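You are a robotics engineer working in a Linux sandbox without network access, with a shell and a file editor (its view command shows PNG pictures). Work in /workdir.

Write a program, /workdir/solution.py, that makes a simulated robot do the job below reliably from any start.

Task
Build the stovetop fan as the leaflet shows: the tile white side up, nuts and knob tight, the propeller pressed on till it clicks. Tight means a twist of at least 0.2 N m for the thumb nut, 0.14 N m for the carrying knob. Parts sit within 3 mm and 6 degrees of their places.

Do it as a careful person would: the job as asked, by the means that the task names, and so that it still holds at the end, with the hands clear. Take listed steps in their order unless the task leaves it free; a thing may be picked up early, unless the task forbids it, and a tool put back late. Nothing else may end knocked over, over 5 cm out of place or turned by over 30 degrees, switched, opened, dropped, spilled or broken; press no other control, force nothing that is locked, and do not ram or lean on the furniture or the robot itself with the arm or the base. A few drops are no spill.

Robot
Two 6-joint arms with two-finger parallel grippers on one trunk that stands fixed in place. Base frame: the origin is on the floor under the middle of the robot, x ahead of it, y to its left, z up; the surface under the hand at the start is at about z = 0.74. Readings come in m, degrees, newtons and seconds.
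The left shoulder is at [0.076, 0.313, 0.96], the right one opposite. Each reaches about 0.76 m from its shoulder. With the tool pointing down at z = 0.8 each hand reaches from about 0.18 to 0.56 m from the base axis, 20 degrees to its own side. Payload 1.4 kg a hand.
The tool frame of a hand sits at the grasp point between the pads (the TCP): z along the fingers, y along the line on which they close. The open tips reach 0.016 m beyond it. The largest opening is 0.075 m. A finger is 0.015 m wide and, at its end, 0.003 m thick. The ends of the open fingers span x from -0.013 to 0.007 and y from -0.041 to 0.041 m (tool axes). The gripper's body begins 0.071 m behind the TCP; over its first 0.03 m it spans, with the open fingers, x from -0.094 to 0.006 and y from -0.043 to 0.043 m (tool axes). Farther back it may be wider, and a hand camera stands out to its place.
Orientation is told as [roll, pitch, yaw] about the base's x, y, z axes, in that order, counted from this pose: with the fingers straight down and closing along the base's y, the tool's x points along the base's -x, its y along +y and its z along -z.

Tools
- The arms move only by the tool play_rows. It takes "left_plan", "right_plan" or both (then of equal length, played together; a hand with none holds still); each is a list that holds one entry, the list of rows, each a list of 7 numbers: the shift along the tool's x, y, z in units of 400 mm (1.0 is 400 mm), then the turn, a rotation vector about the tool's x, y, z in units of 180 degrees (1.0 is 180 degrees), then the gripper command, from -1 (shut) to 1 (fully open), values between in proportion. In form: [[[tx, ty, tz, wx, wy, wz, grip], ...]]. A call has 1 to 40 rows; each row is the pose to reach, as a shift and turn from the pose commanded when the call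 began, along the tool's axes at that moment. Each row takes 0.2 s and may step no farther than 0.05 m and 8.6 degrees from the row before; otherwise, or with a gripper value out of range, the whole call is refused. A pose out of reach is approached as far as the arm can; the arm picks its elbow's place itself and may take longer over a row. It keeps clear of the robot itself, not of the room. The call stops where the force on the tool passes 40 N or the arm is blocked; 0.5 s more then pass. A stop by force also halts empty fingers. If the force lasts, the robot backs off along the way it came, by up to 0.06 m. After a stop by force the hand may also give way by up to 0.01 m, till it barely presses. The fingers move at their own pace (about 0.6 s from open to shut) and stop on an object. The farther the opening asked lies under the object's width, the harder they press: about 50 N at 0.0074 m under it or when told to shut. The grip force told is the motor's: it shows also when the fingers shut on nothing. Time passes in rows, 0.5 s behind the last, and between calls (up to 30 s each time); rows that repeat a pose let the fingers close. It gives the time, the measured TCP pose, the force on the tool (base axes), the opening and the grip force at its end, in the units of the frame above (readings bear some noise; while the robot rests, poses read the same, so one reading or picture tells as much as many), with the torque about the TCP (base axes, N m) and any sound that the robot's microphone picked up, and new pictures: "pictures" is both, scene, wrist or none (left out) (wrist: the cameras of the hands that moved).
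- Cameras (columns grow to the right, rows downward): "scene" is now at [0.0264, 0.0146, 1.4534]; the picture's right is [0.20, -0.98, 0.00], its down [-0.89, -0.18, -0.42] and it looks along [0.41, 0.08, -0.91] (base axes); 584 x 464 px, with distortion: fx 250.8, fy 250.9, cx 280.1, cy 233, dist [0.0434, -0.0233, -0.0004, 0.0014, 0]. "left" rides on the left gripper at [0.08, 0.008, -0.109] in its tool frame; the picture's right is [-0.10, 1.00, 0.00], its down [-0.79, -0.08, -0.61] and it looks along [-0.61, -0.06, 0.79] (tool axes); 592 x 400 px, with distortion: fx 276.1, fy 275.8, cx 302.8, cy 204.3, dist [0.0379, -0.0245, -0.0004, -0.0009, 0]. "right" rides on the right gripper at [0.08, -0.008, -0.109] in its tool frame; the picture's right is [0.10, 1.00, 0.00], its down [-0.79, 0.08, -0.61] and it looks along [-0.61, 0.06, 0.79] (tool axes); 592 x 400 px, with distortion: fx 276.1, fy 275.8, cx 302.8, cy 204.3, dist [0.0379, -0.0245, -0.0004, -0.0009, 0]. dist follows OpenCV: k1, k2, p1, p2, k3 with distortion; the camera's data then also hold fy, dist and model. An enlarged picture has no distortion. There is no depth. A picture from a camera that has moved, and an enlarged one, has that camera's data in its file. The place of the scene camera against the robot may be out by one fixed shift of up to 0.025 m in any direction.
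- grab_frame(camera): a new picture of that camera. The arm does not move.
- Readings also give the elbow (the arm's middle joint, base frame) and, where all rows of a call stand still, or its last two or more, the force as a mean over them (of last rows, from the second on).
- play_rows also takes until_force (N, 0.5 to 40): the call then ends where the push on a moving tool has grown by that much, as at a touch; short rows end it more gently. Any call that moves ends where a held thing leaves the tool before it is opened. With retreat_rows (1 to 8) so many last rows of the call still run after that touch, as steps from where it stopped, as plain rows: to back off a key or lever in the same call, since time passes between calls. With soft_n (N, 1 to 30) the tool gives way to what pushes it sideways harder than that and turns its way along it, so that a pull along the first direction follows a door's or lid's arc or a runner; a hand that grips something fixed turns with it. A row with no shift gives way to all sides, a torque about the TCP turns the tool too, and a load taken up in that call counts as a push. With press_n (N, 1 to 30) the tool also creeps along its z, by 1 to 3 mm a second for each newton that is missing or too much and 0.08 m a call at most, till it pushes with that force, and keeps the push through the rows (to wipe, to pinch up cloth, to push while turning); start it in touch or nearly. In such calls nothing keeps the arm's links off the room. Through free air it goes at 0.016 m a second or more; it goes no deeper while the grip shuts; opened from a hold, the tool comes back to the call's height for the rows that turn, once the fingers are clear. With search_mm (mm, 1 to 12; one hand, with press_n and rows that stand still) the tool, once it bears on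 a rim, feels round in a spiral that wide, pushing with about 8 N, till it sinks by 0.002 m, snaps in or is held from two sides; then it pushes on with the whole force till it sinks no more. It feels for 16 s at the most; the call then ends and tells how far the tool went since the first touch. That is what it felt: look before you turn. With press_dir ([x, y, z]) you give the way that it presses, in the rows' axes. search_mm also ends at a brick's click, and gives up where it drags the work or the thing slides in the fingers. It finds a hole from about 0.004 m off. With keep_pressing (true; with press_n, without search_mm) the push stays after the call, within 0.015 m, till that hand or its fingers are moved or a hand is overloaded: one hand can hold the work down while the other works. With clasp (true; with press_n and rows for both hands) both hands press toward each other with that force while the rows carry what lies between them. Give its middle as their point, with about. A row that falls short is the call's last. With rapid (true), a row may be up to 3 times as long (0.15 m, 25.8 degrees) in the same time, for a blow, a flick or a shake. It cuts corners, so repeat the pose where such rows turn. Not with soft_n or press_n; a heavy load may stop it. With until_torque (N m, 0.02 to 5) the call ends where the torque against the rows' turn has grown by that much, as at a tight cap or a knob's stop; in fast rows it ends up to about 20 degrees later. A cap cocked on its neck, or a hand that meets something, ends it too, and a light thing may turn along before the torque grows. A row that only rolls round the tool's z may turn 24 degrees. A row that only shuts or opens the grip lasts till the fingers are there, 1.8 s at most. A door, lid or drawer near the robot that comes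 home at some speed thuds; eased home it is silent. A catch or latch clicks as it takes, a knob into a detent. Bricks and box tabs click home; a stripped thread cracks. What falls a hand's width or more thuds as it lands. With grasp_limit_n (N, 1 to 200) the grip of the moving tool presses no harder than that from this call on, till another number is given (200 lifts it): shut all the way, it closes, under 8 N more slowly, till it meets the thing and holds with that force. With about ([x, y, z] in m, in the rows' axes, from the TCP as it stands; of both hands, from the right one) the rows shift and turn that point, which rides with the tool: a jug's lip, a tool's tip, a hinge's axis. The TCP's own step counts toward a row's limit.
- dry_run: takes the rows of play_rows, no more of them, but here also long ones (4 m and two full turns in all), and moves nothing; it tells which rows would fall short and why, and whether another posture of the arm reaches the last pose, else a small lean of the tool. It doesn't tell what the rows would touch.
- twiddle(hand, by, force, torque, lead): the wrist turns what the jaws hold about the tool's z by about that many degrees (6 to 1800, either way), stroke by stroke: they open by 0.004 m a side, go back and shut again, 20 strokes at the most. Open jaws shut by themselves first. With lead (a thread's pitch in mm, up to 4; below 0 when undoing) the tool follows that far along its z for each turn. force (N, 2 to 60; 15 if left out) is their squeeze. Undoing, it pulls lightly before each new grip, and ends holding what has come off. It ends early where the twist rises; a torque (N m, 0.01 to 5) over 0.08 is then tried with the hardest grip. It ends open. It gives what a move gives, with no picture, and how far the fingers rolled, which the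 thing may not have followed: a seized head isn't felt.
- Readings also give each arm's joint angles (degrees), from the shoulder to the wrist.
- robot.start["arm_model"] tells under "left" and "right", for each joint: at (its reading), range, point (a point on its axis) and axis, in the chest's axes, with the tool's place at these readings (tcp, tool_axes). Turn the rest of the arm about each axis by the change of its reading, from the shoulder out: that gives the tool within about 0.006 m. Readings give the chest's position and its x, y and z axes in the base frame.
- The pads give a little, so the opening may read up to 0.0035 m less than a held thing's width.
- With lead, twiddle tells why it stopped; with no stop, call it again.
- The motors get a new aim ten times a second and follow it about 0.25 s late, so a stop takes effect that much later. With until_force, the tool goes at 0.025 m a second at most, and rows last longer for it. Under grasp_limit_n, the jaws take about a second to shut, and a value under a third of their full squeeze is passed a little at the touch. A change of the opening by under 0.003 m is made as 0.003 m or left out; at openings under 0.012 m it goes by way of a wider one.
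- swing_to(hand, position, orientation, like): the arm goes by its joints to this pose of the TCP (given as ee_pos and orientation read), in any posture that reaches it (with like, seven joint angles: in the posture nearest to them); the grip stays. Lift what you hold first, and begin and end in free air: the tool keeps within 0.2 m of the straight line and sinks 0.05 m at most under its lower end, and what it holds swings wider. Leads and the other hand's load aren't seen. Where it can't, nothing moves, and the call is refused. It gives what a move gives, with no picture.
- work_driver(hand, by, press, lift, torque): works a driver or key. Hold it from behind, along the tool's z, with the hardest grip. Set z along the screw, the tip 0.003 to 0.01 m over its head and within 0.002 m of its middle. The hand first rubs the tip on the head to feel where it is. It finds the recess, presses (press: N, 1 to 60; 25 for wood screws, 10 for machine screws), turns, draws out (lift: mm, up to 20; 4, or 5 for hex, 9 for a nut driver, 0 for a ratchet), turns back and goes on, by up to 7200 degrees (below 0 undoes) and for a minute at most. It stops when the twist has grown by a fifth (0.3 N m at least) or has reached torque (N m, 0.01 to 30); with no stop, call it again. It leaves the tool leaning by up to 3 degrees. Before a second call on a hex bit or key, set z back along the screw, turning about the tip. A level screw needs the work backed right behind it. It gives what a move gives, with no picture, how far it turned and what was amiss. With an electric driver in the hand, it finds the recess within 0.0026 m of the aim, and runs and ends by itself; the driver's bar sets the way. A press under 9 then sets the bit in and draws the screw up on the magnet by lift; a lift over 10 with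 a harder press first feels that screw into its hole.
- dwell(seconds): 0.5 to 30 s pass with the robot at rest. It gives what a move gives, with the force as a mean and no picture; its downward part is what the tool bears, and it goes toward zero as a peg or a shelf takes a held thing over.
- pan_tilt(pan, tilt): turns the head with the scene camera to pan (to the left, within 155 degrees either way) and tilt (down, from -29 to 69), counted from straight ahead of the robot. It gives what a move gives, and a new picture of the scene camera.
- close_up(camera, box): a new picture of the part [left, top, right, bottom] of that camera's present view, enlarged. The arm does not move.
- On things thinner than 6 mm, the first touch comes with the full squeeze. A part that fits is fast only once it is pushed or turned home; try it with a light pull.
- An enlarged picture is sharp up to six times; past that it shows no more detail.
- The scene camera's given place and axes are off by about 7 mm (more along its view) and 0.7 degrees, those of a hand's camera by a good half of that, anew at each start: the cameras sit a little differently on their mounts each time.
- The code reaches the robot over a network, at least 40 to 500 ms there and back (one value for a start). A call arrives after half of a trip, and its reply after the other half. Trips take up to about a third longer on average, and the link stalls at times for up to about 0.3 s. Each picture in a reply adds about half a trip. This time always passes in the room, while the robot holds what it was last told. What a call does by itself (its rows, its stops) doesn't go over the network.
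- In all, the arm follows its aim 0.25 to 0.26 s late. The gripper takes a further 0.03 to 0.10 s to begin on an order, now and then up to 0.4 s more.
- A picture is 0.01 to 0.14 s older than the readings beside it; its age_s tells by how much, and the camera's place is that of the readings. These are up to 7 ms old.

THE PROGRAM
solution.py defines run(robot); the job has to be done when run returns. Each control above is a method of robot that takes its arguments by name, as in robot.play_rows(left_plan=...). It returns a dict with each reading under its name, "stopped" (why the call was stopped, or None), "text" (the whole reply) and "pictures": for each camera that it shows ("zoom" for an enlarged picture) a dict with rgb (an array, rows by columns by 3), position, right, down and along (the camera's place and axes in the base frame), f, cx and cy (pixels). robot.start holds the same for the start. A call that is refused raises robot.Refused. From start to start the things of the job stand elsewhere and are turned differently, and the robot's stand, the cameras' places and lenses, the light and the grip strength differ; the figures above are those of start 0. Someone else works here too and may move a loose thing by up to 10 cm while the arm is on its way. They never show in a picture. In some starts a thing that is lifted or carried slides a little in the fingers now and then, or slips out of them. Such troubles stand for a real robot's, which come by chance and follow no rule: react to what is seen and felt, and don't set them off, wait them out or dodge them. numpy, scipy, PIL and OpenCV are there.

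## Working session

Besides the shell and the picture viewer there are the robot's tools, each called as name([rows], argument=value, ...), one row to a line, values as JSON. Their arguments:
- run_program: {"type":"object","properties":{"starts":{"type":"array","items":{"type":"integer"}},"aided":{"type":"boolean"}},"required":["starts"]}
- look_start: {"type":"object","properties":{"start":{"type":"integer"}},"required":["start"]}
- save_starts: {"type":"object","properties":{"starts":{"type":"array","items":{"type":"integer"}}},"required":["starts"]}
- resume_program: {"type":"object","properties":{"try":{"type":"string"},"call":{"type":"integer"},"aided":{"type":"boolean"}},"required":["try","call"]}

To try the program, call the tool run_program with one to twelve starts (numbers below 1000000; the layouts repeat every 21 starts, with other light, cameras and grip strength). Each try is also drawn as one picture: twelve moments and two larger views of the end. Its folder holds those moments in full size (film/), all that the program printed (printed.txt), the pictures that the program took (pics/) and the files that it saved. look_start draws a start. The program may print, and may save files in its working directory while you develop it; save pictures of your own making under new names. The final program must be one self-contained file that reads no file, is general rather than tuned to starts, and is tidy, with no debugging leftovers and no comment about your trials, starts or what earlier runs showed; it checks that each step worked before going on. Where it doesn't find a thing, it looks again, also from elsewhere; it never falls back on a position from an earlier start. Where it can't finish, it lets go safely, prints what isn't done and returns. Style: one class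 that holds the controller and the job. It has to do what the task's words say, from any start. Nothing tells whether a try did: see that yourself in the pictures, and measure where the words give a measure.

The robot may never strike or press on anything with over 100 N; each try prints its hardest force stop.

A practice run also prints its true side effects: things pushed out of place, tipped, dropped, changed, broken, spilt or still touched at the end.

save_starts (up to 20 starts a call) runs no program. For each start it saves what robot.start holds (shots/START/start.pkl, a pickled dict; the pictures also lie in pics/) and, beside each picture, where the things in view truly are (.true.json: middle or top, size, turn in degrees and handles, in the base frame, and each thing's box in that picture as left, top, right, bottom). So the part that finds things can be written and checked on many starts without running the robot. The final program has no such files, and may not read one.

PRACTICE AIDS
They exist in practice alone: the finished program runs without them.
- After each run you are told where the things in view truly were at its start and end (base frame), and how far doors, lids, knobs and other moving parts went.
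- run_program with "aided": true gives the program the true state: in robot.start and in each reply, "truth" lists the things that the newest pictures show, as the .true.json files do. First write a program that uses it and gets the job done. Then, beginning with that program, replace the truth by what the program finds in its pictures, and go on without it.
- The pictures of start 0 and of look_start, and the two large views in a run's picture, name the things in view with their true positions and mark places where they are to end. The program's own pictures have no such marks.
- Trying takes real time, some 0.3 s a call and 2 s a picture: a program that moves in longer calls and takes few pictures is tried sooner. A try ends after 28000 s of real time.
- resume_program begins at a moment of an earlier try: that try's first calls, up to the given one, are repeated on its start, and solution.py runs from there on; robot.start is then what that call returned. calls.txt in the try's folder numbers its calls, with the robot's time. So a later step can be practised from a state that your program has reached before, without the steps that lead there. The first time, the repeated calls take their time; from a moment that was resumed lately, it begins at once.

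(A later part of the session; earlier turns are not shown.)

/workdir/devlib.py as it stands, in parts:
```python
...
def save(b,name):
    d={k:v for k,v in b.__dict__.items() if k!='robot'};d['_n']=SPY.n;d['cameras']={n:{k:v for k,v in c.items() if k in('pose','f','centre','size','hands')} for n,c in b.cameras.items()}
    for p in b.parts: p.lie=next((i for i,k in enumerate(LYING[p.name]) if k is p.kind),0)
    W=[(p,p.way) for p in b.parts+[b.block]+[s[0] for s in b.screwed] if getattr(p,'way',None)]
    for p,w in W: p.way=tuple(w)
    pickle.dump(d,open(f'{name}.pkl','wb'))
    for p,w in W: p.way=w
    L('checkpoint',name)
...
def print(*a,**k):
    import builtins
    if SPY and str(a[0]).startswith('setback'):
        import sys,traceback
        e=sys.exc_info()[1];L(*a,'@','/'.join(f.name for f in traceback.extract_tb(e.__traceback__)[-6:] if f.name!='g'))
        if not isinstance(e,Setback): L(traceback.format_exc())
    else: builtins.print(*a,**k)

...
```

View /workdir/tmp/a.png

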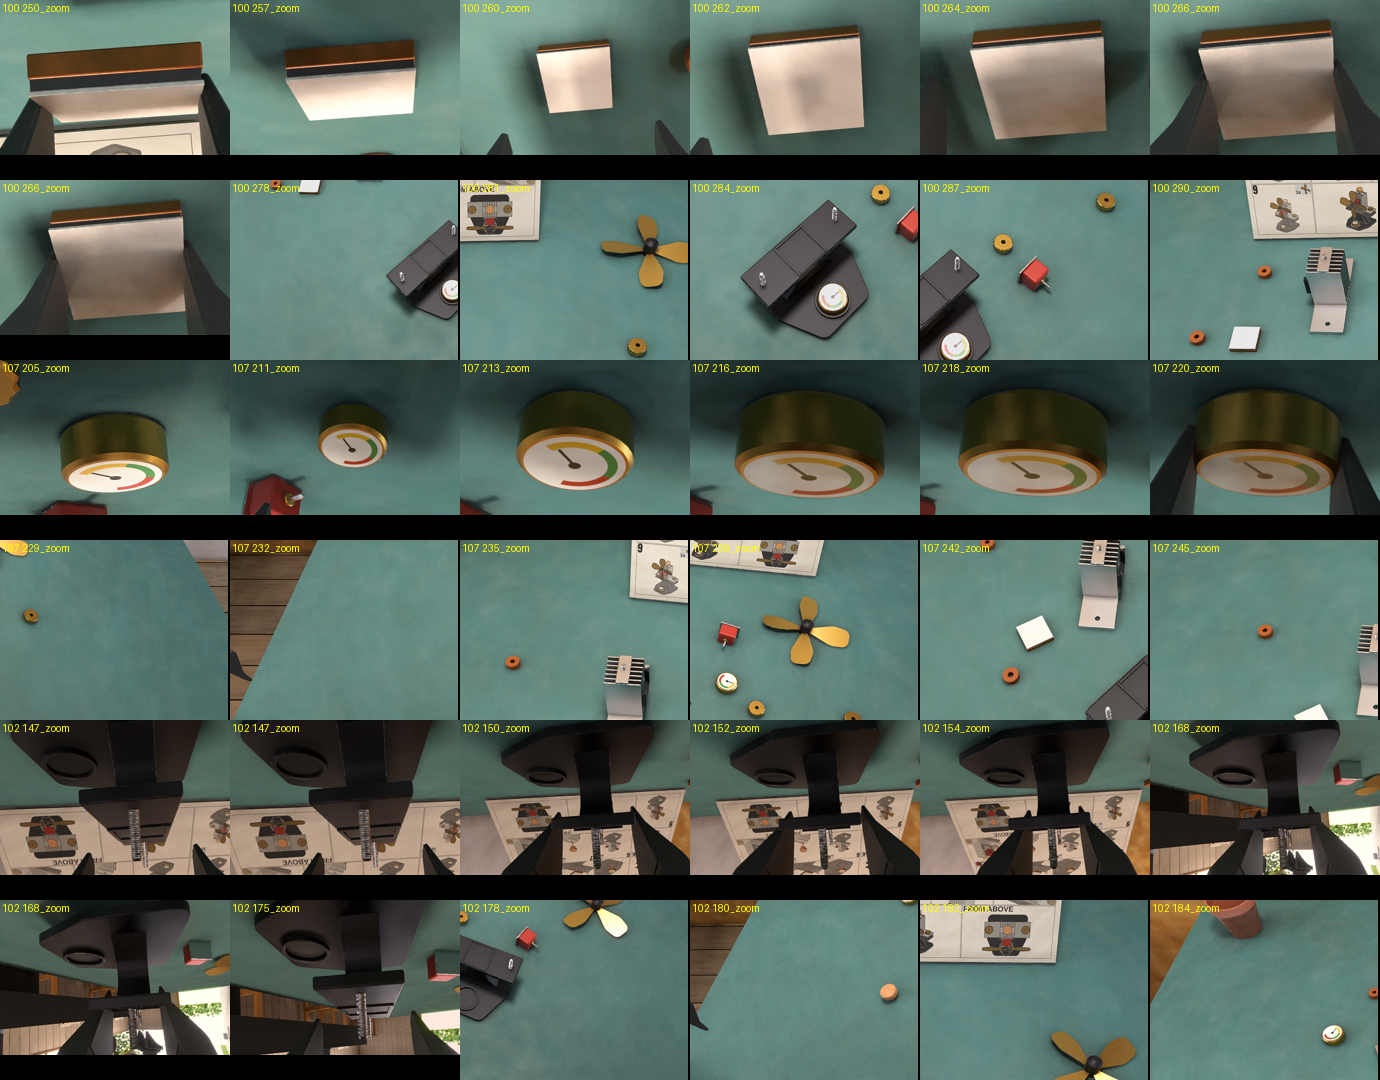

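View /workdir/runs/076_start102/film.png

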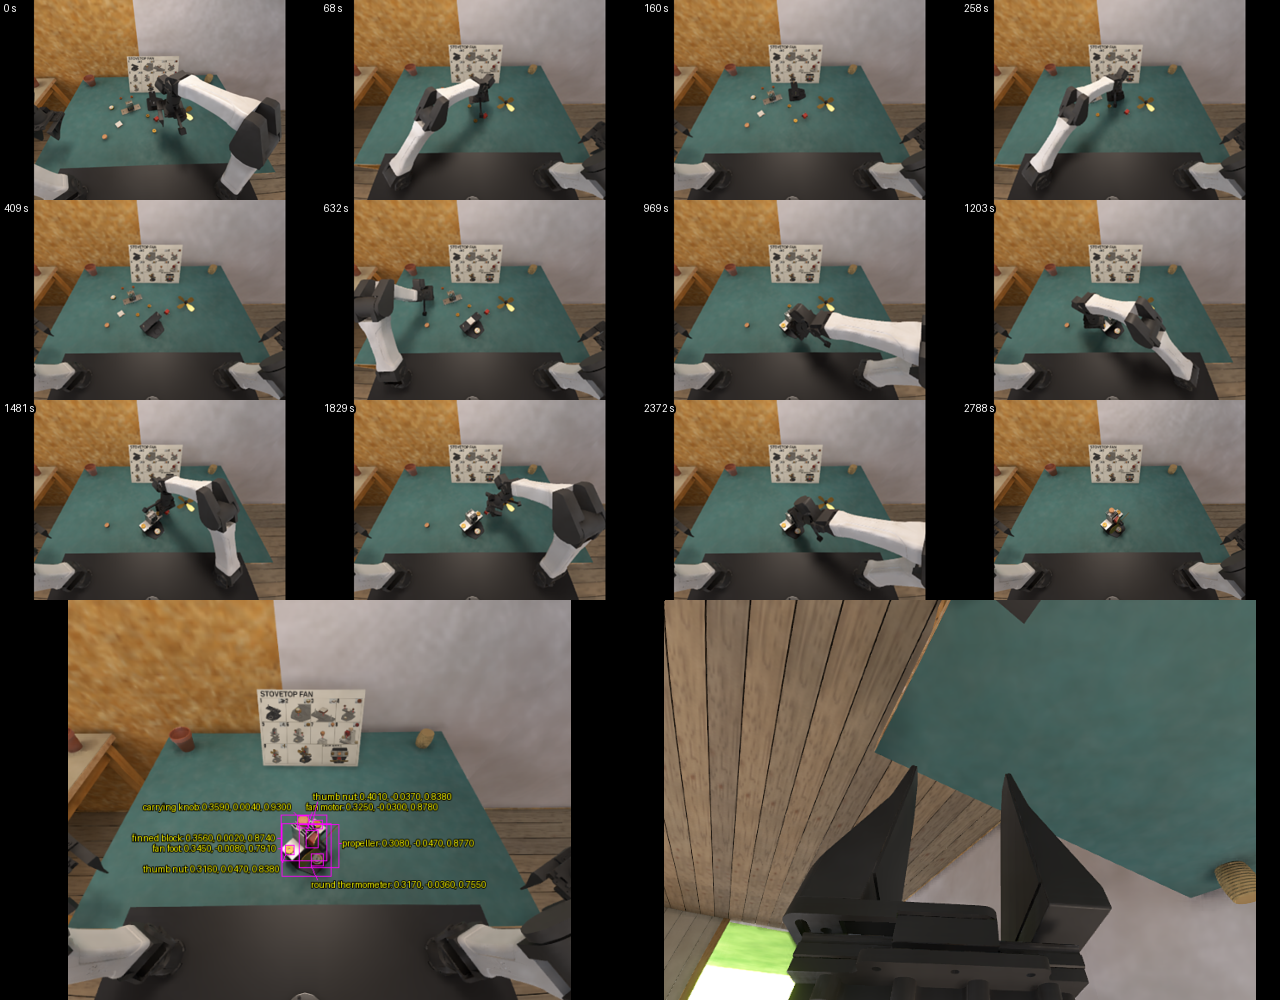

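run_program(starts=[112,113,114,115,116,117,118,119,120])

```text
start 112: the program ran to its end; ended at 2515 s after 1448 calls; force stops 0; side effects: none; picture: runs/077_start112/film.png
truly, at the start (base frame, m): fan foot middle [0.452, 0.104, 0.791], turned 143.0 degrees; round thermometer middle [0.401, 0.456, 0.747], turned -134.0 degrees; thermo tile middle [0.301, 0.206, 0.745], turned 177.0 degrees; finned block middle [0.645, 0.198, 0.79], turned -134.0 degrees; fan motor middle [0.477, -0.047, 0.755], turned -91.0 degrees; insulating spacer middle [0.333, 0.455, 0.745], turned 70.0 degrees; insulating spacer middle [0.395, 0.237, 0.745], turned -168.0 degrees; thumb nut middle [0.661, 0.011, 0.747], turned 174.0 degrees; thumb nut middle [0.414, -0.036, 0.747], turned -51.0 degrees; carrying knob middle [0.558, 0.383, 0.754], turned 30.0 degrees; propeller middle [0.562, -0.187, 0.755], turned -77.0 degrees
truly, at the end (base frame, m): fan foot middle [0.326, 0.015, 0.791], turned -42.0 degrees; round thermometer middle [0.3, -0.014, 0.755], turned -133.0 degrees; thermo tile middle [0.338, 0.029, 0.819], turned 138.0 degrees; finned block middle [0.337, 0.026, 0.874], turned -43.0 degrees; fan motor middle [0.307, -0.007, 0.878], turned -43.0 degrees; insulating spacer middle [0.294, 0.069, 0.819], turned 0.0 degrees; insulating spacer middle [0.382, -0.012, 0.819], turned 72.0 degrees; thumb nut middle [0.383, -0.012, 0.838], turned -169.0 degrees; thumb nut middle [0.294, 0.069, 0.838], turned -103.0 degrees; carrying knob middle [0.339, 0.028, 0.93], turned -31.0 degrees; propeller middle [0.291, -0.025, 0.877], turned 142.0 degrees
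the fan is built

start 113: the program ran to its end; ended at 2602 s after 1451 calls; force stops 0; side effects: none; picture: runs/077_start113/film.png
truly, at the start (base frame, m): fan foot middle [0.461, 0.035, 0.791], turned -168.0 degrees; round thermometer middle [0.45, 0.301, 0.747], turned 53.0 degrees; thermo tile middle [0.619, -0.054, 0.745], turned -114.0 degrees; finned block middle [0.741, 0.372, 0.79], turned -10.0 degrees; fan motor middle [0.458, -0.14, 0.755], turned -108.0 degrees; insulating spacer middle [0.474, 0.208, 0.745], turned -70.0 degrees; insulating spacer middle [0.596, 0.293, 0.745], turned 28.0 degrees; thumb nut middle [0.548, -0.119, 0.747], turned 11.0 degrees; thumb nut middle [0.323, -0.047, 0.747], turned -25.0 degrees; carrying knob middle [0.545, 0.391, 0.754], turned 33.0 degrees; propeller middle [0.578, -0.266, 0.755], turned 1.0 degrees
truly, at the end (base frame, m): fan foot middle [0.331, -0.009, 0.791], turned -47.0 degrees; round thermometer middle [0.302, -0.036, 0.755], turned 60.0 degrees; thermo tile middle [0.344, 0.004, 0.819], turned -137.0 degrees; finned block middle [0.342, 0.0, 0.874], turned -46.0 degrees; fan motor middle [0.31, -0.031, 0.878], turned -46.0 degrees; insulating spacer middle [0.385, -0.04, 0.819], turned 172.0 degrees; insulating spacer middle [0.303, 0.046, 0.819], turned -22.0 degrees; thumb nut middle [0.386, -0.04, 0.838], turned 80.0 degrees; thumb nut middle [0.303, 0.047, 0.838], turned -150.0 degrees; carrying knob middle [0.345, 0.003, 0.93], turned -15.0 degrees; propeller middle [0.243, -0.195, 0.756], turned 144.0 degrees
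setback: the tile is not where it was
setback: the right arm was stopped: stopped in row 8 (right hand): the held thing left the tool; the commanded pose is now the measured one
the fan is built

start 114: the program ran to its end; ended at 2572 s after 1411 calls; force stops 0; side effects: none; picture: runs/077_start114/film.png
truly, at the start (base frame, m): fan foot middle [0.523, -0.111, 0.791], turned 174.0 degrees; round thermometer middle [0.268, 0.156, 0.747], turned 48.0 degrees; thermo tile middle [0.448, 0.078, 0.745], turned 49.0 degrees; finned block middle [0.499, 0.37, 0.79], turned -145.0 degrees; fan motor middle [0.41, -0.233, 0.755], turned -77.0 degrees; insulating spacer middle [0.409, -0.013, 0.745], turned 26.0 degrees; insulating spacer middle [0.445, 0.162, 0.745], turned -119.0 degrees; thumb nut middle [0.604, -0.277, 0.747], turned 68.0 degrees; thumb nut middle [0.454, -0.399, 0.747], turned 133.0 degrees; carrying knob middle [0.607, 0.121, 0.754], turned 156.0 degrees; propeller middle [0.571, -0.43, 0.755], turned -89.0 degrees
truly, at the end (base frame, m): fan foot middle [0.342, -0.011, 0.791], turned -47.0 degrees; round thermometer middle [0.313, -0.039, 0.755], turned 26.0 degrees; thermo tile middle [0.354, 0.001, 0.819], turned 43.0 degrees; finned block middle [0.353, -0.001, 0.874], turned -46.0 degrees; fan motor middle [0.321, -0.032, 0.878], turned -46.0 degrees; insulating spacer middle [0.314, 0.044, 0.819], turned 147.0 degrees; insulating spacer middle [0.396, -0.042, 0.819], turned 121.0 degrees; thumb nut middle [0.314, 0.045, 0.838], turned 37.0 degrees; thumb nut middle [0.396, -0.042, 0.838], turned -127.0 degrees; carrying knob middle [0.356, 0.001, 0.93], turned 101.0 degrees; propeller middle [0.303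, -0.048, 0.877], turned 141.0 degrees
the fan is built

start 115: the program ran to its end; ended at 2543 s after 1552 calls; force stops 0; side effects: none; picture: runs/077_start115/film.png
truly, at the start (base frame, m): fan foot middle [0.446, 0.04, 0.791], turned 3.0 degrees; round thermometer middle [0.492, 0.177, 0.747], turned -120.0 degrees; thermo tile middle [0.3, 0.21, 0.745], turned -31.0 degrees; finned block middle [0.719, 0.175, 0.79], turned -95.0 degrees; fan motor middle [0.498, -0.084, 0.755], turned -78.0 degrees; insulating spacer middle [0.676, 0.303, 0.745], turned 16.0 degrees; insulating spacer middle [0.664, 0.041, 0.745], turned -154.0 degrees; thumb nut middle [0.493, -0.147, 0.747], turned -80.0 degrees; thumb nut middle [0.401, -0.192, 0.747], turned -157.0 degrees; carrying knob middle [0.6, 0.312, 0.754], turned -113.0 degrees; propeller middle [0.648, -0.099, 0.755], turned -10.0 degrees
truly, at the end (base frame, m): fan foot middle [0.32, 0.003, 0.791], turned -45.0 degrees; round thermometer middle [0.291, -0.025, 0.755], turned -15.0 degrees; thermo tile middle [0.332, 0.016, 0.819], turned -45.0 degrees; finned block middle [0.331, 0.014, 0.874], turned -45.0 degrees; fan motor middle [0.3, -0.018, 0.878], turned -45.0 degrees; insulating spacer middle [0.289, 0.058, 0.819], turned -51.0 degrees; thumb nut middle [0.375, -0.026, 0.838], turned -2.0 degrees; thumb nut middle [0.29, 0.058, 0.838], turned 162.0 degrees; carrying knob middle [0.334, 0.016, 0.93], turned -158.0 degrees; propeller middle [0.283, -0.035, 0.877], turned 135.0 degrees
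the fan is built

start 116: the program ran to its end; ended at 2673 s after 1625 calls; force stops 0; side effects: none; picture: runs/077_start116/film.png
truly, at the start (base frame, m): fan foot middle [0.507, 0.012, 0.791], turned -89.0 degrees; round thermometer middle [0.493, 0.429, 0.747], turned -147.0 degrees; thermo tile middle [0.548, 0.325, 0.745], turned -48.0 degrees; finned block middle [0.72, 0.335, 0.79], turned -17.0 degrees; fan motor middle [0.503, -0.143, 0.755], turned -55.0 degrees; insulating spacer middle [0.335, 0.093, 0.745], turned 11.0 degrees; insulating spacer middle [0.632, 0.154, 0.745], turned -109.0 degrees; thumb nut middle [0.366, -0.041, 0.747], turned -107.0 degrees; thumb nut middle [0.581, -0.125, 0.747], turned 22.0 degrees; carrying knob middle [0.437, 0.32, 0.754], turned -21.0 degrees; propeller middle [0.548, -0.376, 0.755], turned -149.0 degrees
truly, at the end (base frame, m): fan foot middle [0.338, -0.006, 0.791], turned -44.0 degrees; round thermometer middle [0.311, -0.035, 0.755], turned 165.0 degrees; thermo tile middle [0.351, 0.007, 0.819], turned -134.0 degrees; finned block middle [0.349, 0.005, 0.874], turned -44.0 degrees; fan motor middle [0.318, -0.026, 0.878], turned -44.0 degrees; insulating spacer middle [0.394, -0.035, 0.819], turned 59.0 degrees; thumb nut middle [0.308, 0.049, 0.838], turned 133.0 degrees; thumb nut middle [0.394, -0.034, 0.838], turned 97.0 degrees; carrying knob middle [0.351, 0.008, 0.93], turned -72.0 degrees; propeller middle [0.301, -0.044, 0.877], turned 134.0 degrees
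setback: the left arm was stopped: stopped in row 6 (left hand): the held thing left the tool; the commanded pose is now the measured one
setback: the right arm was stopped: stopped in row 5 (right hand): the held thing left the tool; the commanded pose is now the measured one
setback: the fingers do not get round the knob
the fan is built

start 117: the program ran to its end; ended at 2856 s after 1393 calls; force stops 0; side effects: none; picture: runs/077_start117/film.png
truly, at the start (base frame, m): fan foot middle [0.562, 0.116, 0.791], turned 84.0 degrees; round thermometer middle [0.568, -0.069, 0.747], turned 101.0 degrees; thermo tile middle [0.444, 0.334, 0.745], turned 161.0 degrees; finned block middle [0.534, 0.302, 0.79], turned -79.0 degrees; fan motor middle [0.466, -0.032, 0.755], turned -64.0 degrees; insulating spacer middle [0.642, 0.436, 0.745], turned -53.0 degrees; insulating spacer middle [0.417, 0.046, 0.745], turned 29.0 degrees; thumb nut middle [0.39, -0.29, 0.747], turned 2.0 degrees; thumb nut middle [0.66, -0.119, 0.747], turned -58.0 degrees; carrying knob middle [0.573, 0.423, 0.754], turned -103.0 degrees; propeller middle [0.524, -0.253, 0.755], turned 163.0 degrees
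truly, at the end (base frame, m): fan foot middle [0.33, 0.003, 0.791], turned -44.0 degrees; round thermometer middle [0.302, -0.026, 0.755], turned 135.0 degrees; thermo tile middle [0.342, 0.016, 0.819], turned 136.0 degrees; finned block middle [0.341, 0.013, 0.874], turned -44.0 degrees; fan motor middle [0.31, -0.019, 0.878], turned -44.0 degrees; insulating spacer middle [0.301, 0.057, 0.819], turned -114.0 degrees; insulating spacer middle [0.385, -0.026, 0.819], turned 97.0 degrees; thumb nut middle [0.3, 0.058, 0.838], turned -26.0 degrees; thumb nut middle [0.386, -0.026, 0.838], turned -5.0 degrees; carrying knob middle [0.344, 0.015, 0.93], turned -162.0 degrees; propeller middle [0.293, -0.036, 0.877], turned -45.0 degrees
the fan is built

start 118: the program ran to its end; ended at 2608 s after 1399 calls; force stops 0; side effects: none; picture: runs/077_start118/film.png
truly, at the start (base frame, m): fan foot middle [0.372, -0.067, 0.791], turned 86.0 degrees; round thermometer middle [0.626, 0.093, 0.747], turned 111.0 degrees; thermo tile middle [0.491, 0.346, 0.745], turned 55.0 degrees; finned block middle [0.712, 0.339, 0.79], turned -179.0 degrees; fan motor middle [0.516, -0.147, 0.755], turned -99.0 degrees; insulating spacer middle [0.611, 0.018, 0.745], turned -23.0 degrees; insulating spacer middle [0.534, 0.084, 0.745], turned 42.0 degrees; thumb nut middle [0.358, -0.439, 0.747], turned 71.0 degrees; thumb nut middle [0.372, -0.264, 0.747], turned -118.0 degrees; carrying knob middle [0.678, -0.097, 0.754], turned 126.0 degrees; propeller middle [0.554, -0.27, 0.755], turned 4.0 degrees
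truly, at the end (base frame, m): fan foot middle [0.326, 0.005, 0.791], turned -44.0 degrees; round thermometer middle [0.298, -0.024, 0.755], turned 76.0 degrees; thermo tile middle [0.339, 0.018, 0.819], turned 46.0 degrees; finned block middle [0.337, 0.015, 0.874], turned -44.0 degrees; fan motor middle [0.307, -0.017, 0.878], turned -44.0 degrees; insulating spacer middle [0.296, 0.06, 0.819], turned -42.0 degrees; insulating spacer middle [0.382, -0.024, 0.819], turned 35.0 degrees; thumb nut middle [0.382, -0.024, 0.838], turned -163.0 degrees; thumb nut middle [0.296, 0.06, 0.838], turned -151.0 degrees; carrying knob middle [0.34, 0.018, 0.93], turned -177.0 degrees; propeller middle [0.29, -0.035, 0.877], turned 135.0 degrees
the fan is built

start 119: the program ran to its end; ended at 2500 s after 1570 calls; force stops 0; side effects: none; picture: runs/077_start119/film.png
truly, at the start (base frame, m): fan foot middle [0.503, 0.032, 0.791], turned 105.0 degrees; round thermometer middle [0.485, -0.194, 0.747], turned 134.0 degrees; thermo tile middle [0.472, 0.169, 0.745], turned 41.0 degrees; finned block middle [0.652, 0.337, 0.79], turned 82.0 degrees; fan motor middle [0.491, -0.116, 0.755], turned -108.0 degrees; insulating spacer middle [0.285, 0.17, 0.745], turned 112.0 degrees; insulating spacer middle [0.397, 0.21, 0.745], turned -105.0 degrees; thumb nut middle [0.372, -0.277, 0.747], turned -66.0 degrees; thumb nut middle [0.388, -0.093, 0.747], turned 128.0 degrees; carrying knob middle [0.38, 0.288, 0.754], turned -158.0 degrees; propeller middle [0.631, -0.239, 0.755], turned -78.0 degrees
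truly, at the end (base frame, m): fan foot middle [0.328, 0.005, 0.791], turned -41.0 degrees; round thermometer middle [0.302, -0.025, 0.755], turned -177.0 degrees; thermo tile middle [0.34, 0.019, 0.819], turned 49.0 degrees; finned block middle [0.338, 0.015, 0.874], turned -41.0 degrees; fan motor middle [0.31, -0.019, 0.878], turned -41.0 degrees; insulating spacer middle [0.386, -0.02, 0.819], turned -48.0 degrees; insulating spacer middle [0.294, 0.058, 0.819], turned -129.0 degrees; thumb nut middle [0.386, -0.02, 0.838], turned 21.0 degrees; thumb nut middle [0.295, 0.058, 0.838], turned 75.0 degrees; carrying knob middle [0.341, 0.018, 0.93], turned 162.0 degrees; propeller middle [0.294, -0.037, 0.877], turned -37.0 degrees
setback: the tile is not where it was
setback: the left arm was stopped: stopped in row 7 (left hand): the held thing left the tool; the commanded pose is now the measured one
setback: the propeller does not click
the fan is built

start 120: the program ran to its end; ended at 2462 s after 1376 calls; force stops 0; side effects: none; picture: runs/077_start120/film.png
truly, at the start (base frame, m): fan foot middle [0.621, -0.046, 0.791], turned -55.0 degrees; round thermometer middle [0.41, 0.352, 0.747], turned 110.0 degrees; thermo tile middle [0.574, 0.322, 0.745], turned 85.0 degrees; finned block middle [0.536, 0.201, 0.79], turned -10.0 degrees; fan motor middle [0.475, -0.156, 0.755], turned -72.0 degrees; insulating spacer middle [0.413, 0.252, 0.745], turned -67.0 degrees; insulating spacer middle [0.702, 0.099, 0.745], turned -175.0 degrees; thumb nut middle [0.46, 0.077, 0.747], turned 57.0 degrees; thumb nut middle [0.354, -0.004, 0.747], turned -133.0 degrees; carrying knob middle [0.489, 0.408, 0.754], turned -44.0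 degrees; propeller middle [0.581, -0.316, 0.755], turned -52.0 degrees
truly, at the end (base frame, m): fan foot middle [0.318, 0.01, 0.791], turned -43.0 degrees; round thermometer middle [0.291, -0.019, 0.755], turned 90.0 degrees; thermo tile middle [0.331, 0.023, 0.819], turned 47.0 degrees; finned block middle [0.329, 0.02, 0.874], turned -43.0 degrees; fan motor middle [0.299, -0.013, 0.878], turned -43.0 degrees; insulating spacer middle [0.374, -0.017, 0.819], turned 126.0 degrees; thumb nut middle [0.287, 0.064, 0.838], turned -51.0 degrees; thumb nut middle [0.375, -0.018, 0.838], turned -81.0 degrees; carrying knob middle [0.331, 0.022, 0.93], turned -90.0 degrees; propeller middle [0.282, -0.031, 0.877], turned 137.0 degrees
the fan is built
```

```bash
cd /workdir && cat runs/077_start113/printed.txt && python3 - <<'EOF'
import glob
d='runs/077_start113'
L=[l.split() for l in open(d+'/calls.txt')]
run=0;out=[]
for l in L:
    if l[3]=='close_up': run+=1
    else:
        if run>=8: out.append((int(l[0])-run,l[1],run))
        run=0
print(out)
print([' '.join(l) for l in L if l[3] not in('close_up','play_rows')])
print(sorted(int(f.split('/')[-1].split('_')[0]) for f in glob.glob(d+'/pics/*.png'))[-3:])
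EOF
```

```text
setback: the tile is not where it was
setback: the right arm was stopped: stopped in row 8 (right hand): the held thing left the tool; the commanded pose is now the measured one
the fan is built
[(10, '44.0', 23), (53, '147.0', 22), (247, '486.1', 19), (1230, '2305.0', 10), (1262, '2358.5', 9)]
['7 10.9 s pan_tilt', '1228 2295.6 s swing_to']
[1505, 1507, 1508]
```

View /workdir/runs/077_start113/film.png

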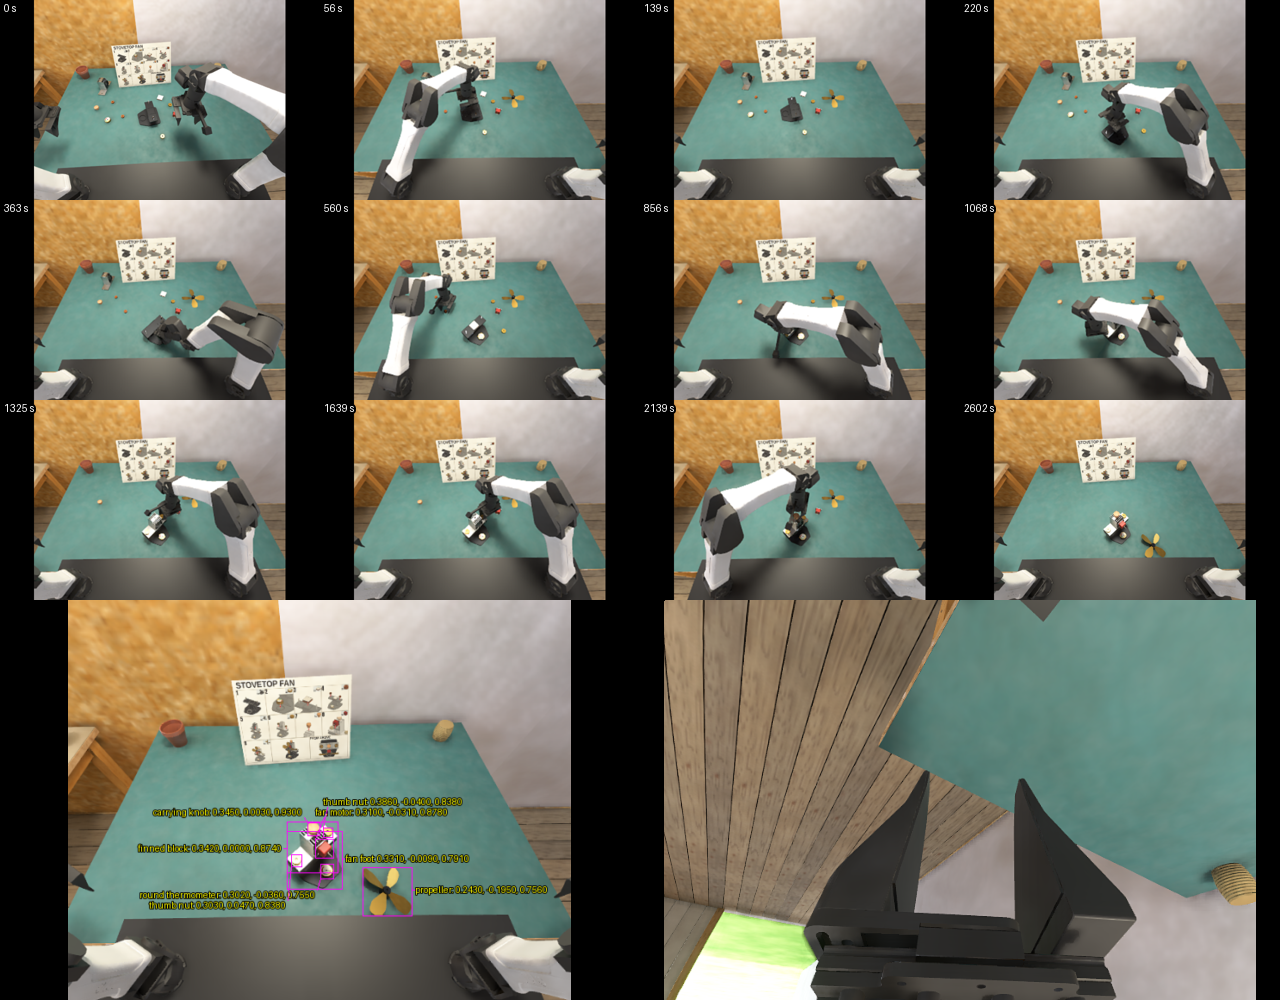

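```bash
cd /workdir && cat src/n_fitting.py
```

```text
    # ------------------------------------------------------------ fitting parts to the fan

    def look_at_fan(self, arm, point, reach=4, margin=36):
        """Finds the fan with the hand's camera, most exactly round this point of it."""
        fan = self.foot
        pictures = [self.zoom(arm.side, apply(fan.pose, fan.shape["point"]), reach + 3),
                    self.zoom(arm.side, apply(fan.pose, [point]), margin)]
        stiffness, blockers = leeway([20, 20, 5, 1, 1, 5]), self.blockers([fan])
        pose, quality = fit_pose(fan.shape, fan.pose, pictures, stiffness, blockers, min(reach, 4), upright(fan.pose))
        if quality < SEEN or reach > 4:
            guesses = [upright(fan.pose) @ turn(Z, yaw) for yaw in range(-9, 10, 3)]
            pose, quality = search_pose(fan.shape, guesses, pictures, stiffness, blockers, 20)
        if quality < SEEN:
            raise Setback("the fan does not show")
        fan.pose = pose
        return pictures[1]

    def watch(self, arm, seat, reach=4):
        """Looks at the fan and at the held part. Gives the part's pose as seen from its seat."""
        part = arm.load
        point = apply(inv(self.foot.pose) @ self.tool(arm) @ part.in_hand, part.kind.middle * [1, 1, 0])
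        if self.viewers:
            self.inspect(arm)
            self.watch_across(arm, point, reach)
        else:
            self.inspect(arm, self.look_at_fan(arm, point, reach))
        if angle_between((part.hold @ part.in_hand)[:3, 2], Z) > 14:
            raise Setback(f"the {part.name} has turned between the fingers")
        return inv(self.foot.pose @ seat) @ self.tool(arm) @ part.in_hand

    def post(self, viewer, point, swings, tilts, nearest):
        """Sets a hand's camera where it sees the fan round this point from the side."""
        for swing, tilt in itertools.product(swings, tilts):
            tool = self.viewpoint(viewer, apply(self.foot.pose, point), swing, tilt, nearest)
            if tool is not None:
                self.visit(viewer, tool)
                return self.enlist(viewer, point)
        raise Setback(f"the {viewer.side} camera finds no place to watch from")

    def enlist(self, viewer, point):
        """Has that camera watch from now on; each has a pose of its own for the fan."""
        believed = self.foot.pose
        self.look_at_fan(viewer, point, 15)
        viewer.fan, self.foot.pose = self.foot.pose, believed
        self.viewers.append(viewer)

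    def watch_across(self, arm, point, reach):
        """The held part hides the fan from its own hand, so other cameras look at both."""
        fan, part = self.foot, arm.load
        held, believed, pictures = self.tool(arm) @ part.in_hand, fan.pose, []
        for viewer in self.viewers:
            fan.pose = viewer.fan
            picture = self.look_at_fan(viewer, point, 2, 85 if part is self.block else 55)
            viewer.fan, fan.pose = fan.pose, believed
            pictures.append(dict(picture, pose=believed @ inv(viewer.fan) @ picture["pose"]))
        known = (pictures, leeway([8, 8, 8, 2, 2, 2]), self.blockers([part]))
        pose, quality = fit_pose(part.shape, held, *known)
        if quality < SEEN + .1 or reach > 4:
            pose, quality = search_pose(part.shape, [held], *known, 15)
        if quality < SEEN:
            raise Setback(f"the {part.name} does not show at the fan")
        fan.pose = held @ inv(pose) @ believed

    def hand_for(self, arm, seat):
        """The tool's pose that has the held part at this place on the fan; a round part keeps its turn."""
        part, goal = arm.load, self.foot.pose @ seat
        yaw = heading((inv(goal) @ self.tool(arm) @ part.in_hand)[:3, 0])
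        return goal @ turn(Z, yaw - wrap(yaw, part.kind.period or 1e-3)) @ inv(part.in_hand)

    def stroke(self, arm):
        """How the held part's underside moves for a degree of the shoulder, which alone lowers it most surely."""
        point = arm.load.in_hand[:3, 3]
        return self.tool(arm)[:3, :3] @ jacobian(arm.side, arm.q + arm.offsets, point)[:3, 1]

    def line_up(self, arm, entry, exact):
        """Brings the held part just over the entry, so that a stroke of the shoulder takes it in."""
        for attempt in range(16):
            self.watch(arm, entry)
            slope = self.stroke(arm) / self.stroke(arm)[2]
            goal, point = shift(*slope * 4) @ self.hand_for(arm, entry), arm.load.in_hand[:3, 3]
            weights = np.diag([1, 1, .2, .5, .5, arm.load.kind.size / 100 if arm.load.kind.period else .05])
            weights[:2, 2] = -slope[:2]
            now = self.tool(arm) @ shift(*point)
            error = weights @ np.kron(np.eye(2), now[:3, :3]) @ to_twist(inv(now) @ goal @ shift(*point))
            if np.hypot(*error[:2]) < exact * (1 + attempt / 10) and np.abs(error[2:]).max() < .55 + attempt / 30:
                return
            self.nudge(arm, goal, point, weights)
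        raise Setback(f"the {arm.load.name} does not come to rest over its place")

    def sink(self, arm, entry, depth):
        """Lowers the held part by the shoulder, aiming a little beyond that depth. Gives where it got to."""
        height = (inv(self.foot.pose @ entry) @ self.tool(arm) @ arm.load.in_hand)[2, 3]
        self.follow(arm, [arm.q + np.eye(6)[1] * (height + depth + 4) / -self.stroke(arm)[2]], .1, False)
        return self.watch(arm, entry)[:3, 3]

    def descend(self, arm, entry, depth, exact):
        """Lines the held part up over the entry and lowers it. Gives where it got to."""
        self.slide(arm, shift(z=8) @ self.hand_for(arm, entry))
        self.line_up(arm, entry, exact)
        return self.sink(arm, entry, depth)

    def enter(self, arm, seat, rise, depth, exact):
        """Lowers the held part till it is that deep in what guides it to its seat. Each try goes to the
        likeliest spot that has not been touched yet; the camera is least sure along its view."""
        along = unit((inv(self.foot.pose @ seat) @ self.camera(arm.side)["pose"])[:3, 2] * [1, 1, 0])
        spots = np.array([(x, y, 0) for x, y in itertools.product(np.arange(-15, 16) / 5, repeat=2)])
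        ahead, aside = spots @ along + arm.load.kind.nearer, spots @ np.cross(Z, along)
        odds = np.exp(-.5 * ((ahead / .9) ** 2 + (aside / .35) ** 2))
        for _ in range(12):
            aim = spots[np.argmax(odds)]
            reached = aim + self.descend(arm, seat @ shift(*aim + rise * Z), depth, exact)
            if reached[2] < -.6 * depth:
                return
            odds *= 1 - .9 * np.exp(-.5 * np.sum((spots - reached)[:, :2] ** 2, 1) / .45 ** 2)
        raise Setback(f"the {arm.load.name} does not go in")

    def lean_in(self, part, seat, rise, tilts, angle, level, nook=None):
        """For a seat that fits too closely for a straight drop: the part goes in cocked by the angle, with
        its near edge or corner first. That is drawn into the nook there, aiming at this level over the
        seat, and the part drops flat when it is let go."""
        arm, half = self.bring(part, seat, rise, tilts), part.kind.width / 2
        nook = np.sign(apply(inv(self.foot.pose), shoulder(arm.side))) * [1, 1, 0] if nook is None else nook

        def cocked(off, up):
            edge = seat @ shift(*nook * (half - off) + Z * up)
            return edge @ turn(unit(np.cross(Z, nook)), angle) @ shift(*-nook * half)

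        self.watch(arm, seat, 15)
        self.descend(arm, cocked(2.5, rise), rise, .9)
        for pull in (4, 5, 7, 9, 11, 13):
            before = self.watch(arm, seat)[:3, 3] * nook
            self.slide(arm, self.hand_for(arm, cocked(-pull, level)), .15, False)
            after = self.watch(arm, seat)[:3, 3] * nook
            if after[:2].min() >= 0 and np.max(after - before) < .5:
                break
        self.release(arm, part.kind.width + 10)
        self.withdraw(arm)
        return arm

    def slot_in(self, part, seat, rise, tilts):
        """For a pocket on a wall: the part slides down that wall under a light push, lower edge first."""
        arm, entry = self.bring(part, seat, rise, tilts), seat @ shift(z=rise) @ turn(X, 4)
        back = unit(apply(inv(self.foot.pose @ seat), shoulder(arm.side)) * [1, 1, 0])
        self.watch(arm, seat, 15)
        for _ in range(8):
            self.slide(arm, self.hand_for(arm, shift(*2.5 * back + 9 * Z) @ entry))
            self.line_up(arm, shift(*1.5 * back + 3 * Z) @ entry, 1.2)
            goal, point = self.tool(arm), part.in_hand[:3, 3]
            self.bear(arm, 2.3 * self.foot.pose[:3, 1], point)
            for _ in range(6):
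                self.nudge(arm, goal, point, np.diag([1, 1, .3, 1, 1, 1]), False)
                aside = self.watch(arm, entry)[0, 3]
                goal = shift(*-aside * self.foot.pose[:3, 0]) @ self.tool(arm)
                if abs(aside) < .3:
                    break
            depth = -self.sink(arm, entry, 6)[2]
            self.ease(arm)
            if depth > 4:
                return self.settle(arm, seat, 2)
        raise Setback(f"the {part.name} does not go in")

    def settle(self, arm, seat, slack):
        """Lowers the held part in its guide till it is within the slack of its seat, and lets it go."""
        for _ in range(4):
            if self.watch(arm, seat)[2, 3] < slack:
                break
            self.slide(arm, shift(z=-2) @ self.hand_for(arm, seat), .15, False)
        self.release(arm, arm.load.kind.width + 10)
        self.withdraw(arm)
        return arm

    def is_in_view(self, part, seat, eye):
        """Whether the fan leaves most of a part at this place in sight."""
        points = apply(seat, part.shape["point"][::4])
        return hidden(points, apply(inv(self.foot.pose), eye), self.foot.shape["solids"], -.5).mean() < .3

    def bring(self, part, seat, rise, tilts, sides=SIDES, spare=6):
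        """Fetches the part and holds it over its seat, in a way that has room there and lets the camera see it."""
        entry = seat @ shift(z=rise + 4)
        ways = [way for way in self.ways(part, tilts, sides) if self.is_in_view(
            part, entry, (self.foot.pose @ entry @ grasp(part.kind, way) @ self.arms[way.side].mount)[:3, 3])]
        wanted = {way._replace(azimuth=(way.azimuth - yaw) % 360): yaw
                  for way in self.usable(part, self.foot.pose @ seat, ways, spare, opening=part.kind.width + 8)[::-1]
                  for yaw in range(0, 360, part.kind.period or part.kind.azimuths.step)}
        if not wanted:
            raise Setback(f"there is no room to bring the {part.name} to its place")
        way = self.fetch(part, list(wanted))
        arm = part.hand
        self.travel(arm, self.foot.pose @ seat @ shift(z=rise + 25) @ turn(Z, wanted[way]) @ inv(part.in_hand))
        return arm

    def insert(self, part, seat, rise, tilts, sides=SIDES, slack=1):
        """Lowers the part over its studs and lets it go on its seat."""
        arm = self.bring(part, seat, rise, tilts, sides)
        if part is self.block:
            self.post(self.other(arm), apply(seat, [0, 0, rise + 14]), (0, -20, 20), (30, 20, 10), 230)
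        self.watch(arm, seat, 15)
        self.enter(arm, seat, rise, min(rise, 5), .35)
        self.settle(arm, seat, slack)
        if self.viewers:
            self.park(arm)
            arm = self.viewers.pop()
            self.foot.pose = arm.fan
        return arm

    def measure(self, arm, part, seat):
        """The pose of a part on the fan as seen from its seat, or None if it is not there. It is looked
        at from two sides; an arm, if given, is at one of them already."""
        fan, point, views = self.foot, apply(seat, part.kind.middle), []
        stands = itertools.product((arm or self.front, self.other(arm or self.front)), (0, -50, 50), (30, 10))
        for viewer, swing, tilt in [(arm, None, None)] * (arm is not None) + list(stands):
            tool = self.tool(arm) if swing is None else self.viewpoint(viewer, apply(fan.pose, point), swing, tilt, 170)
            if tool is None or not self.is_in_view(part, seat, (tool @ viewer.mount)[:3, 3]):
                continue
            eye = apply(inv(fan.pose) @ tool, viewer.mount[:3, 3])
            if any(angle_between(eye - point, view["pose"][:3, 3] - point) < 35 for view in views):
                continue
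            if swing is not None:
                if viewer is not arm:
                    self.park(self.other(viewer))
                self.visit(viewer, tool)
            picture = self.look_at_fan(viewer, point, 4 if swing is None else 15, part.kind.size / 2 + 16)
            views.append(dict(picture, pose=inv(fan.pose) @ picture["pose"]))
            if len(views) == 2:
                break
        known = (views, leeway([3, 3, 3, 3, 3, 3]), fan.shape["solids"])
        pose, quality = fit_pose(part.shape, seat, *known)
        if views and quality < SEEN + .15:
            guesses = [seat @ turn(Z, yaw) for yaw in range(0, part.kind.period % 360 or 1, 6)]
            pose, quality = max((pose, quality), search_pose(part.shape, guesses, *known, 8), key=lambda fit: fit[1])
        return inv(seat) @ pose if quality > SEEN + .05 else None

    def confirm(self, arm, part, seat):
        """Checks that the part sits in its place; gives that place, with the turn that the part has in it."""
        yaw = heading((inv(self.foot.pose @ seat) @ part.pose)[:3, 0])
        seat = seat @ turn(Z, yaw - wrap(yaw, part.kind.period if part.kind.keyed else 1e-3))
        error = self.measure(arm, part, seat)
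        if error is None or not is_seated(part.kind, error):
            raise Setback(f"the {part.name} does not sit in its place")
        return seat @ standing(*to_twist(error)[[0, 1, 5]] / 2, 0)
```

```bash
cd /workdir && sed -n 1222,1275p runs/077_start113/calls.txt | tr '\n' ';'; echo; ls runs/077_start113/pics/*.png | sed 's/.*\///' | sort -n | awk -F_ '$1>=1262&&$1<=1325' | tr '\n' ' '; python3 - <<'EOF'
import glob
from PIL import Image, ImageDraw
fs=sorted(glob.glob('/workdir/runs/077_start113/pics/*.png'),key=lambda f:int(f.split('/')[-1].split('_')[0]))
fs=[f for f in fs if 1270<=int(f.split('/')[-1].split('_')[0])<=1312][:24]
im=Image.new('RGB',(6*230,4*180))
for i,f in enumerate(fs):
    a=Image.open(f).convert('RGB');a.thumbnail((230,180));ImageDraw.Draw(a).text((2,2),f.split('/')[-1][:-4],fill='yellow');im.paste(a,(i%6*230,i//6*180))
im.save('/workdir/tmp/a.png')
EOF
```

```text
1222 2281.6 s play_rows;1223 2282.5 s play_rows;1224 2283.4 s play_rows;1225 2284.6 s play_rows;1226 2287.1 s play_rows;1227 2294.7 s play_rows;1228 2295.6 s swing_to;1229 2297.1 s play_rows;1230 2297.4 s close_up;1231 2297.8 s close_up;1232 2298.1 s close_up;1233 2298.4 s close_up;1234 2298.7 s close_up;1235 2299.0 s close_up;1236 2299.3 s close_up;1237 2299.6 s close_up;1238 2300.6 s close_up;1239 2302.4 s close_up;1240 2305.0 s play_rows;1241 2310.0 s play_rows;1242 2310.2 s close_up;1243 2312.5 s play_rows;1244 2312.7 s close_up;1245 2314.8 s play_rows;1246 2315.0 s close_up;1247 2316.7 s play_rows;1248 2316.9 s close_up;1249 2318.5 s play_rows;1250 2318.7 s close_up;1251 2320.4 s play_rows;1252 2320.6 s close_up;1253 2322.3 s play_rows;1254 2322.5 s close_up;1255 2323.8 s play_rows;1256 2324.0 s close_up;1257 2326.3 s play_rows;1258 2326.5 s close_up;1259 2336.0 s play_rows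;1260 2340.4 s play_rows;1261 2347.6 s play_rows;1262 2347.8 s close_up;1263 2348.1 s close_up;1264 2350.3 s close_up;1265 2350.7 s close_up;1266 2354.1 s close_up;1267 2354.4 s close_up;1268 2354.7 s close_up;1269 2355.3 s close_up;1270 2355.7 s close_up;1271 2358.5 s play_rows;1272 2358.7 s close_up;1273 2359.1 s close_up;1274 2359.3 s close_up;1275 2359.9 s close_up;
1263_zoom.png 1264_zoom.png 1266_zoom.png 1267_zoom.png 1274_zoom.png 1275_zoom.png 1278_zoom.png 1280_zoom.png 1282_zoom.png 1284_zoom.png 1286_zoom.png 1288_zoom.png 1297_zoom.png 1298_zoom.png 1299_zoom.png 1300_zoom.png 1301_zoom.png 1302_zoom.png 1303_zoom.png 1304_zoom.png 1305_zoom.png 1306_zoom.png 1309_zoom.png 1311_zoom.png 1313_zoom.png 1315_zoom.png 1317_zoom.png 1319_zoom.png 1321_zoom.png 1323_zoom.png 1325_zoom.png 
```

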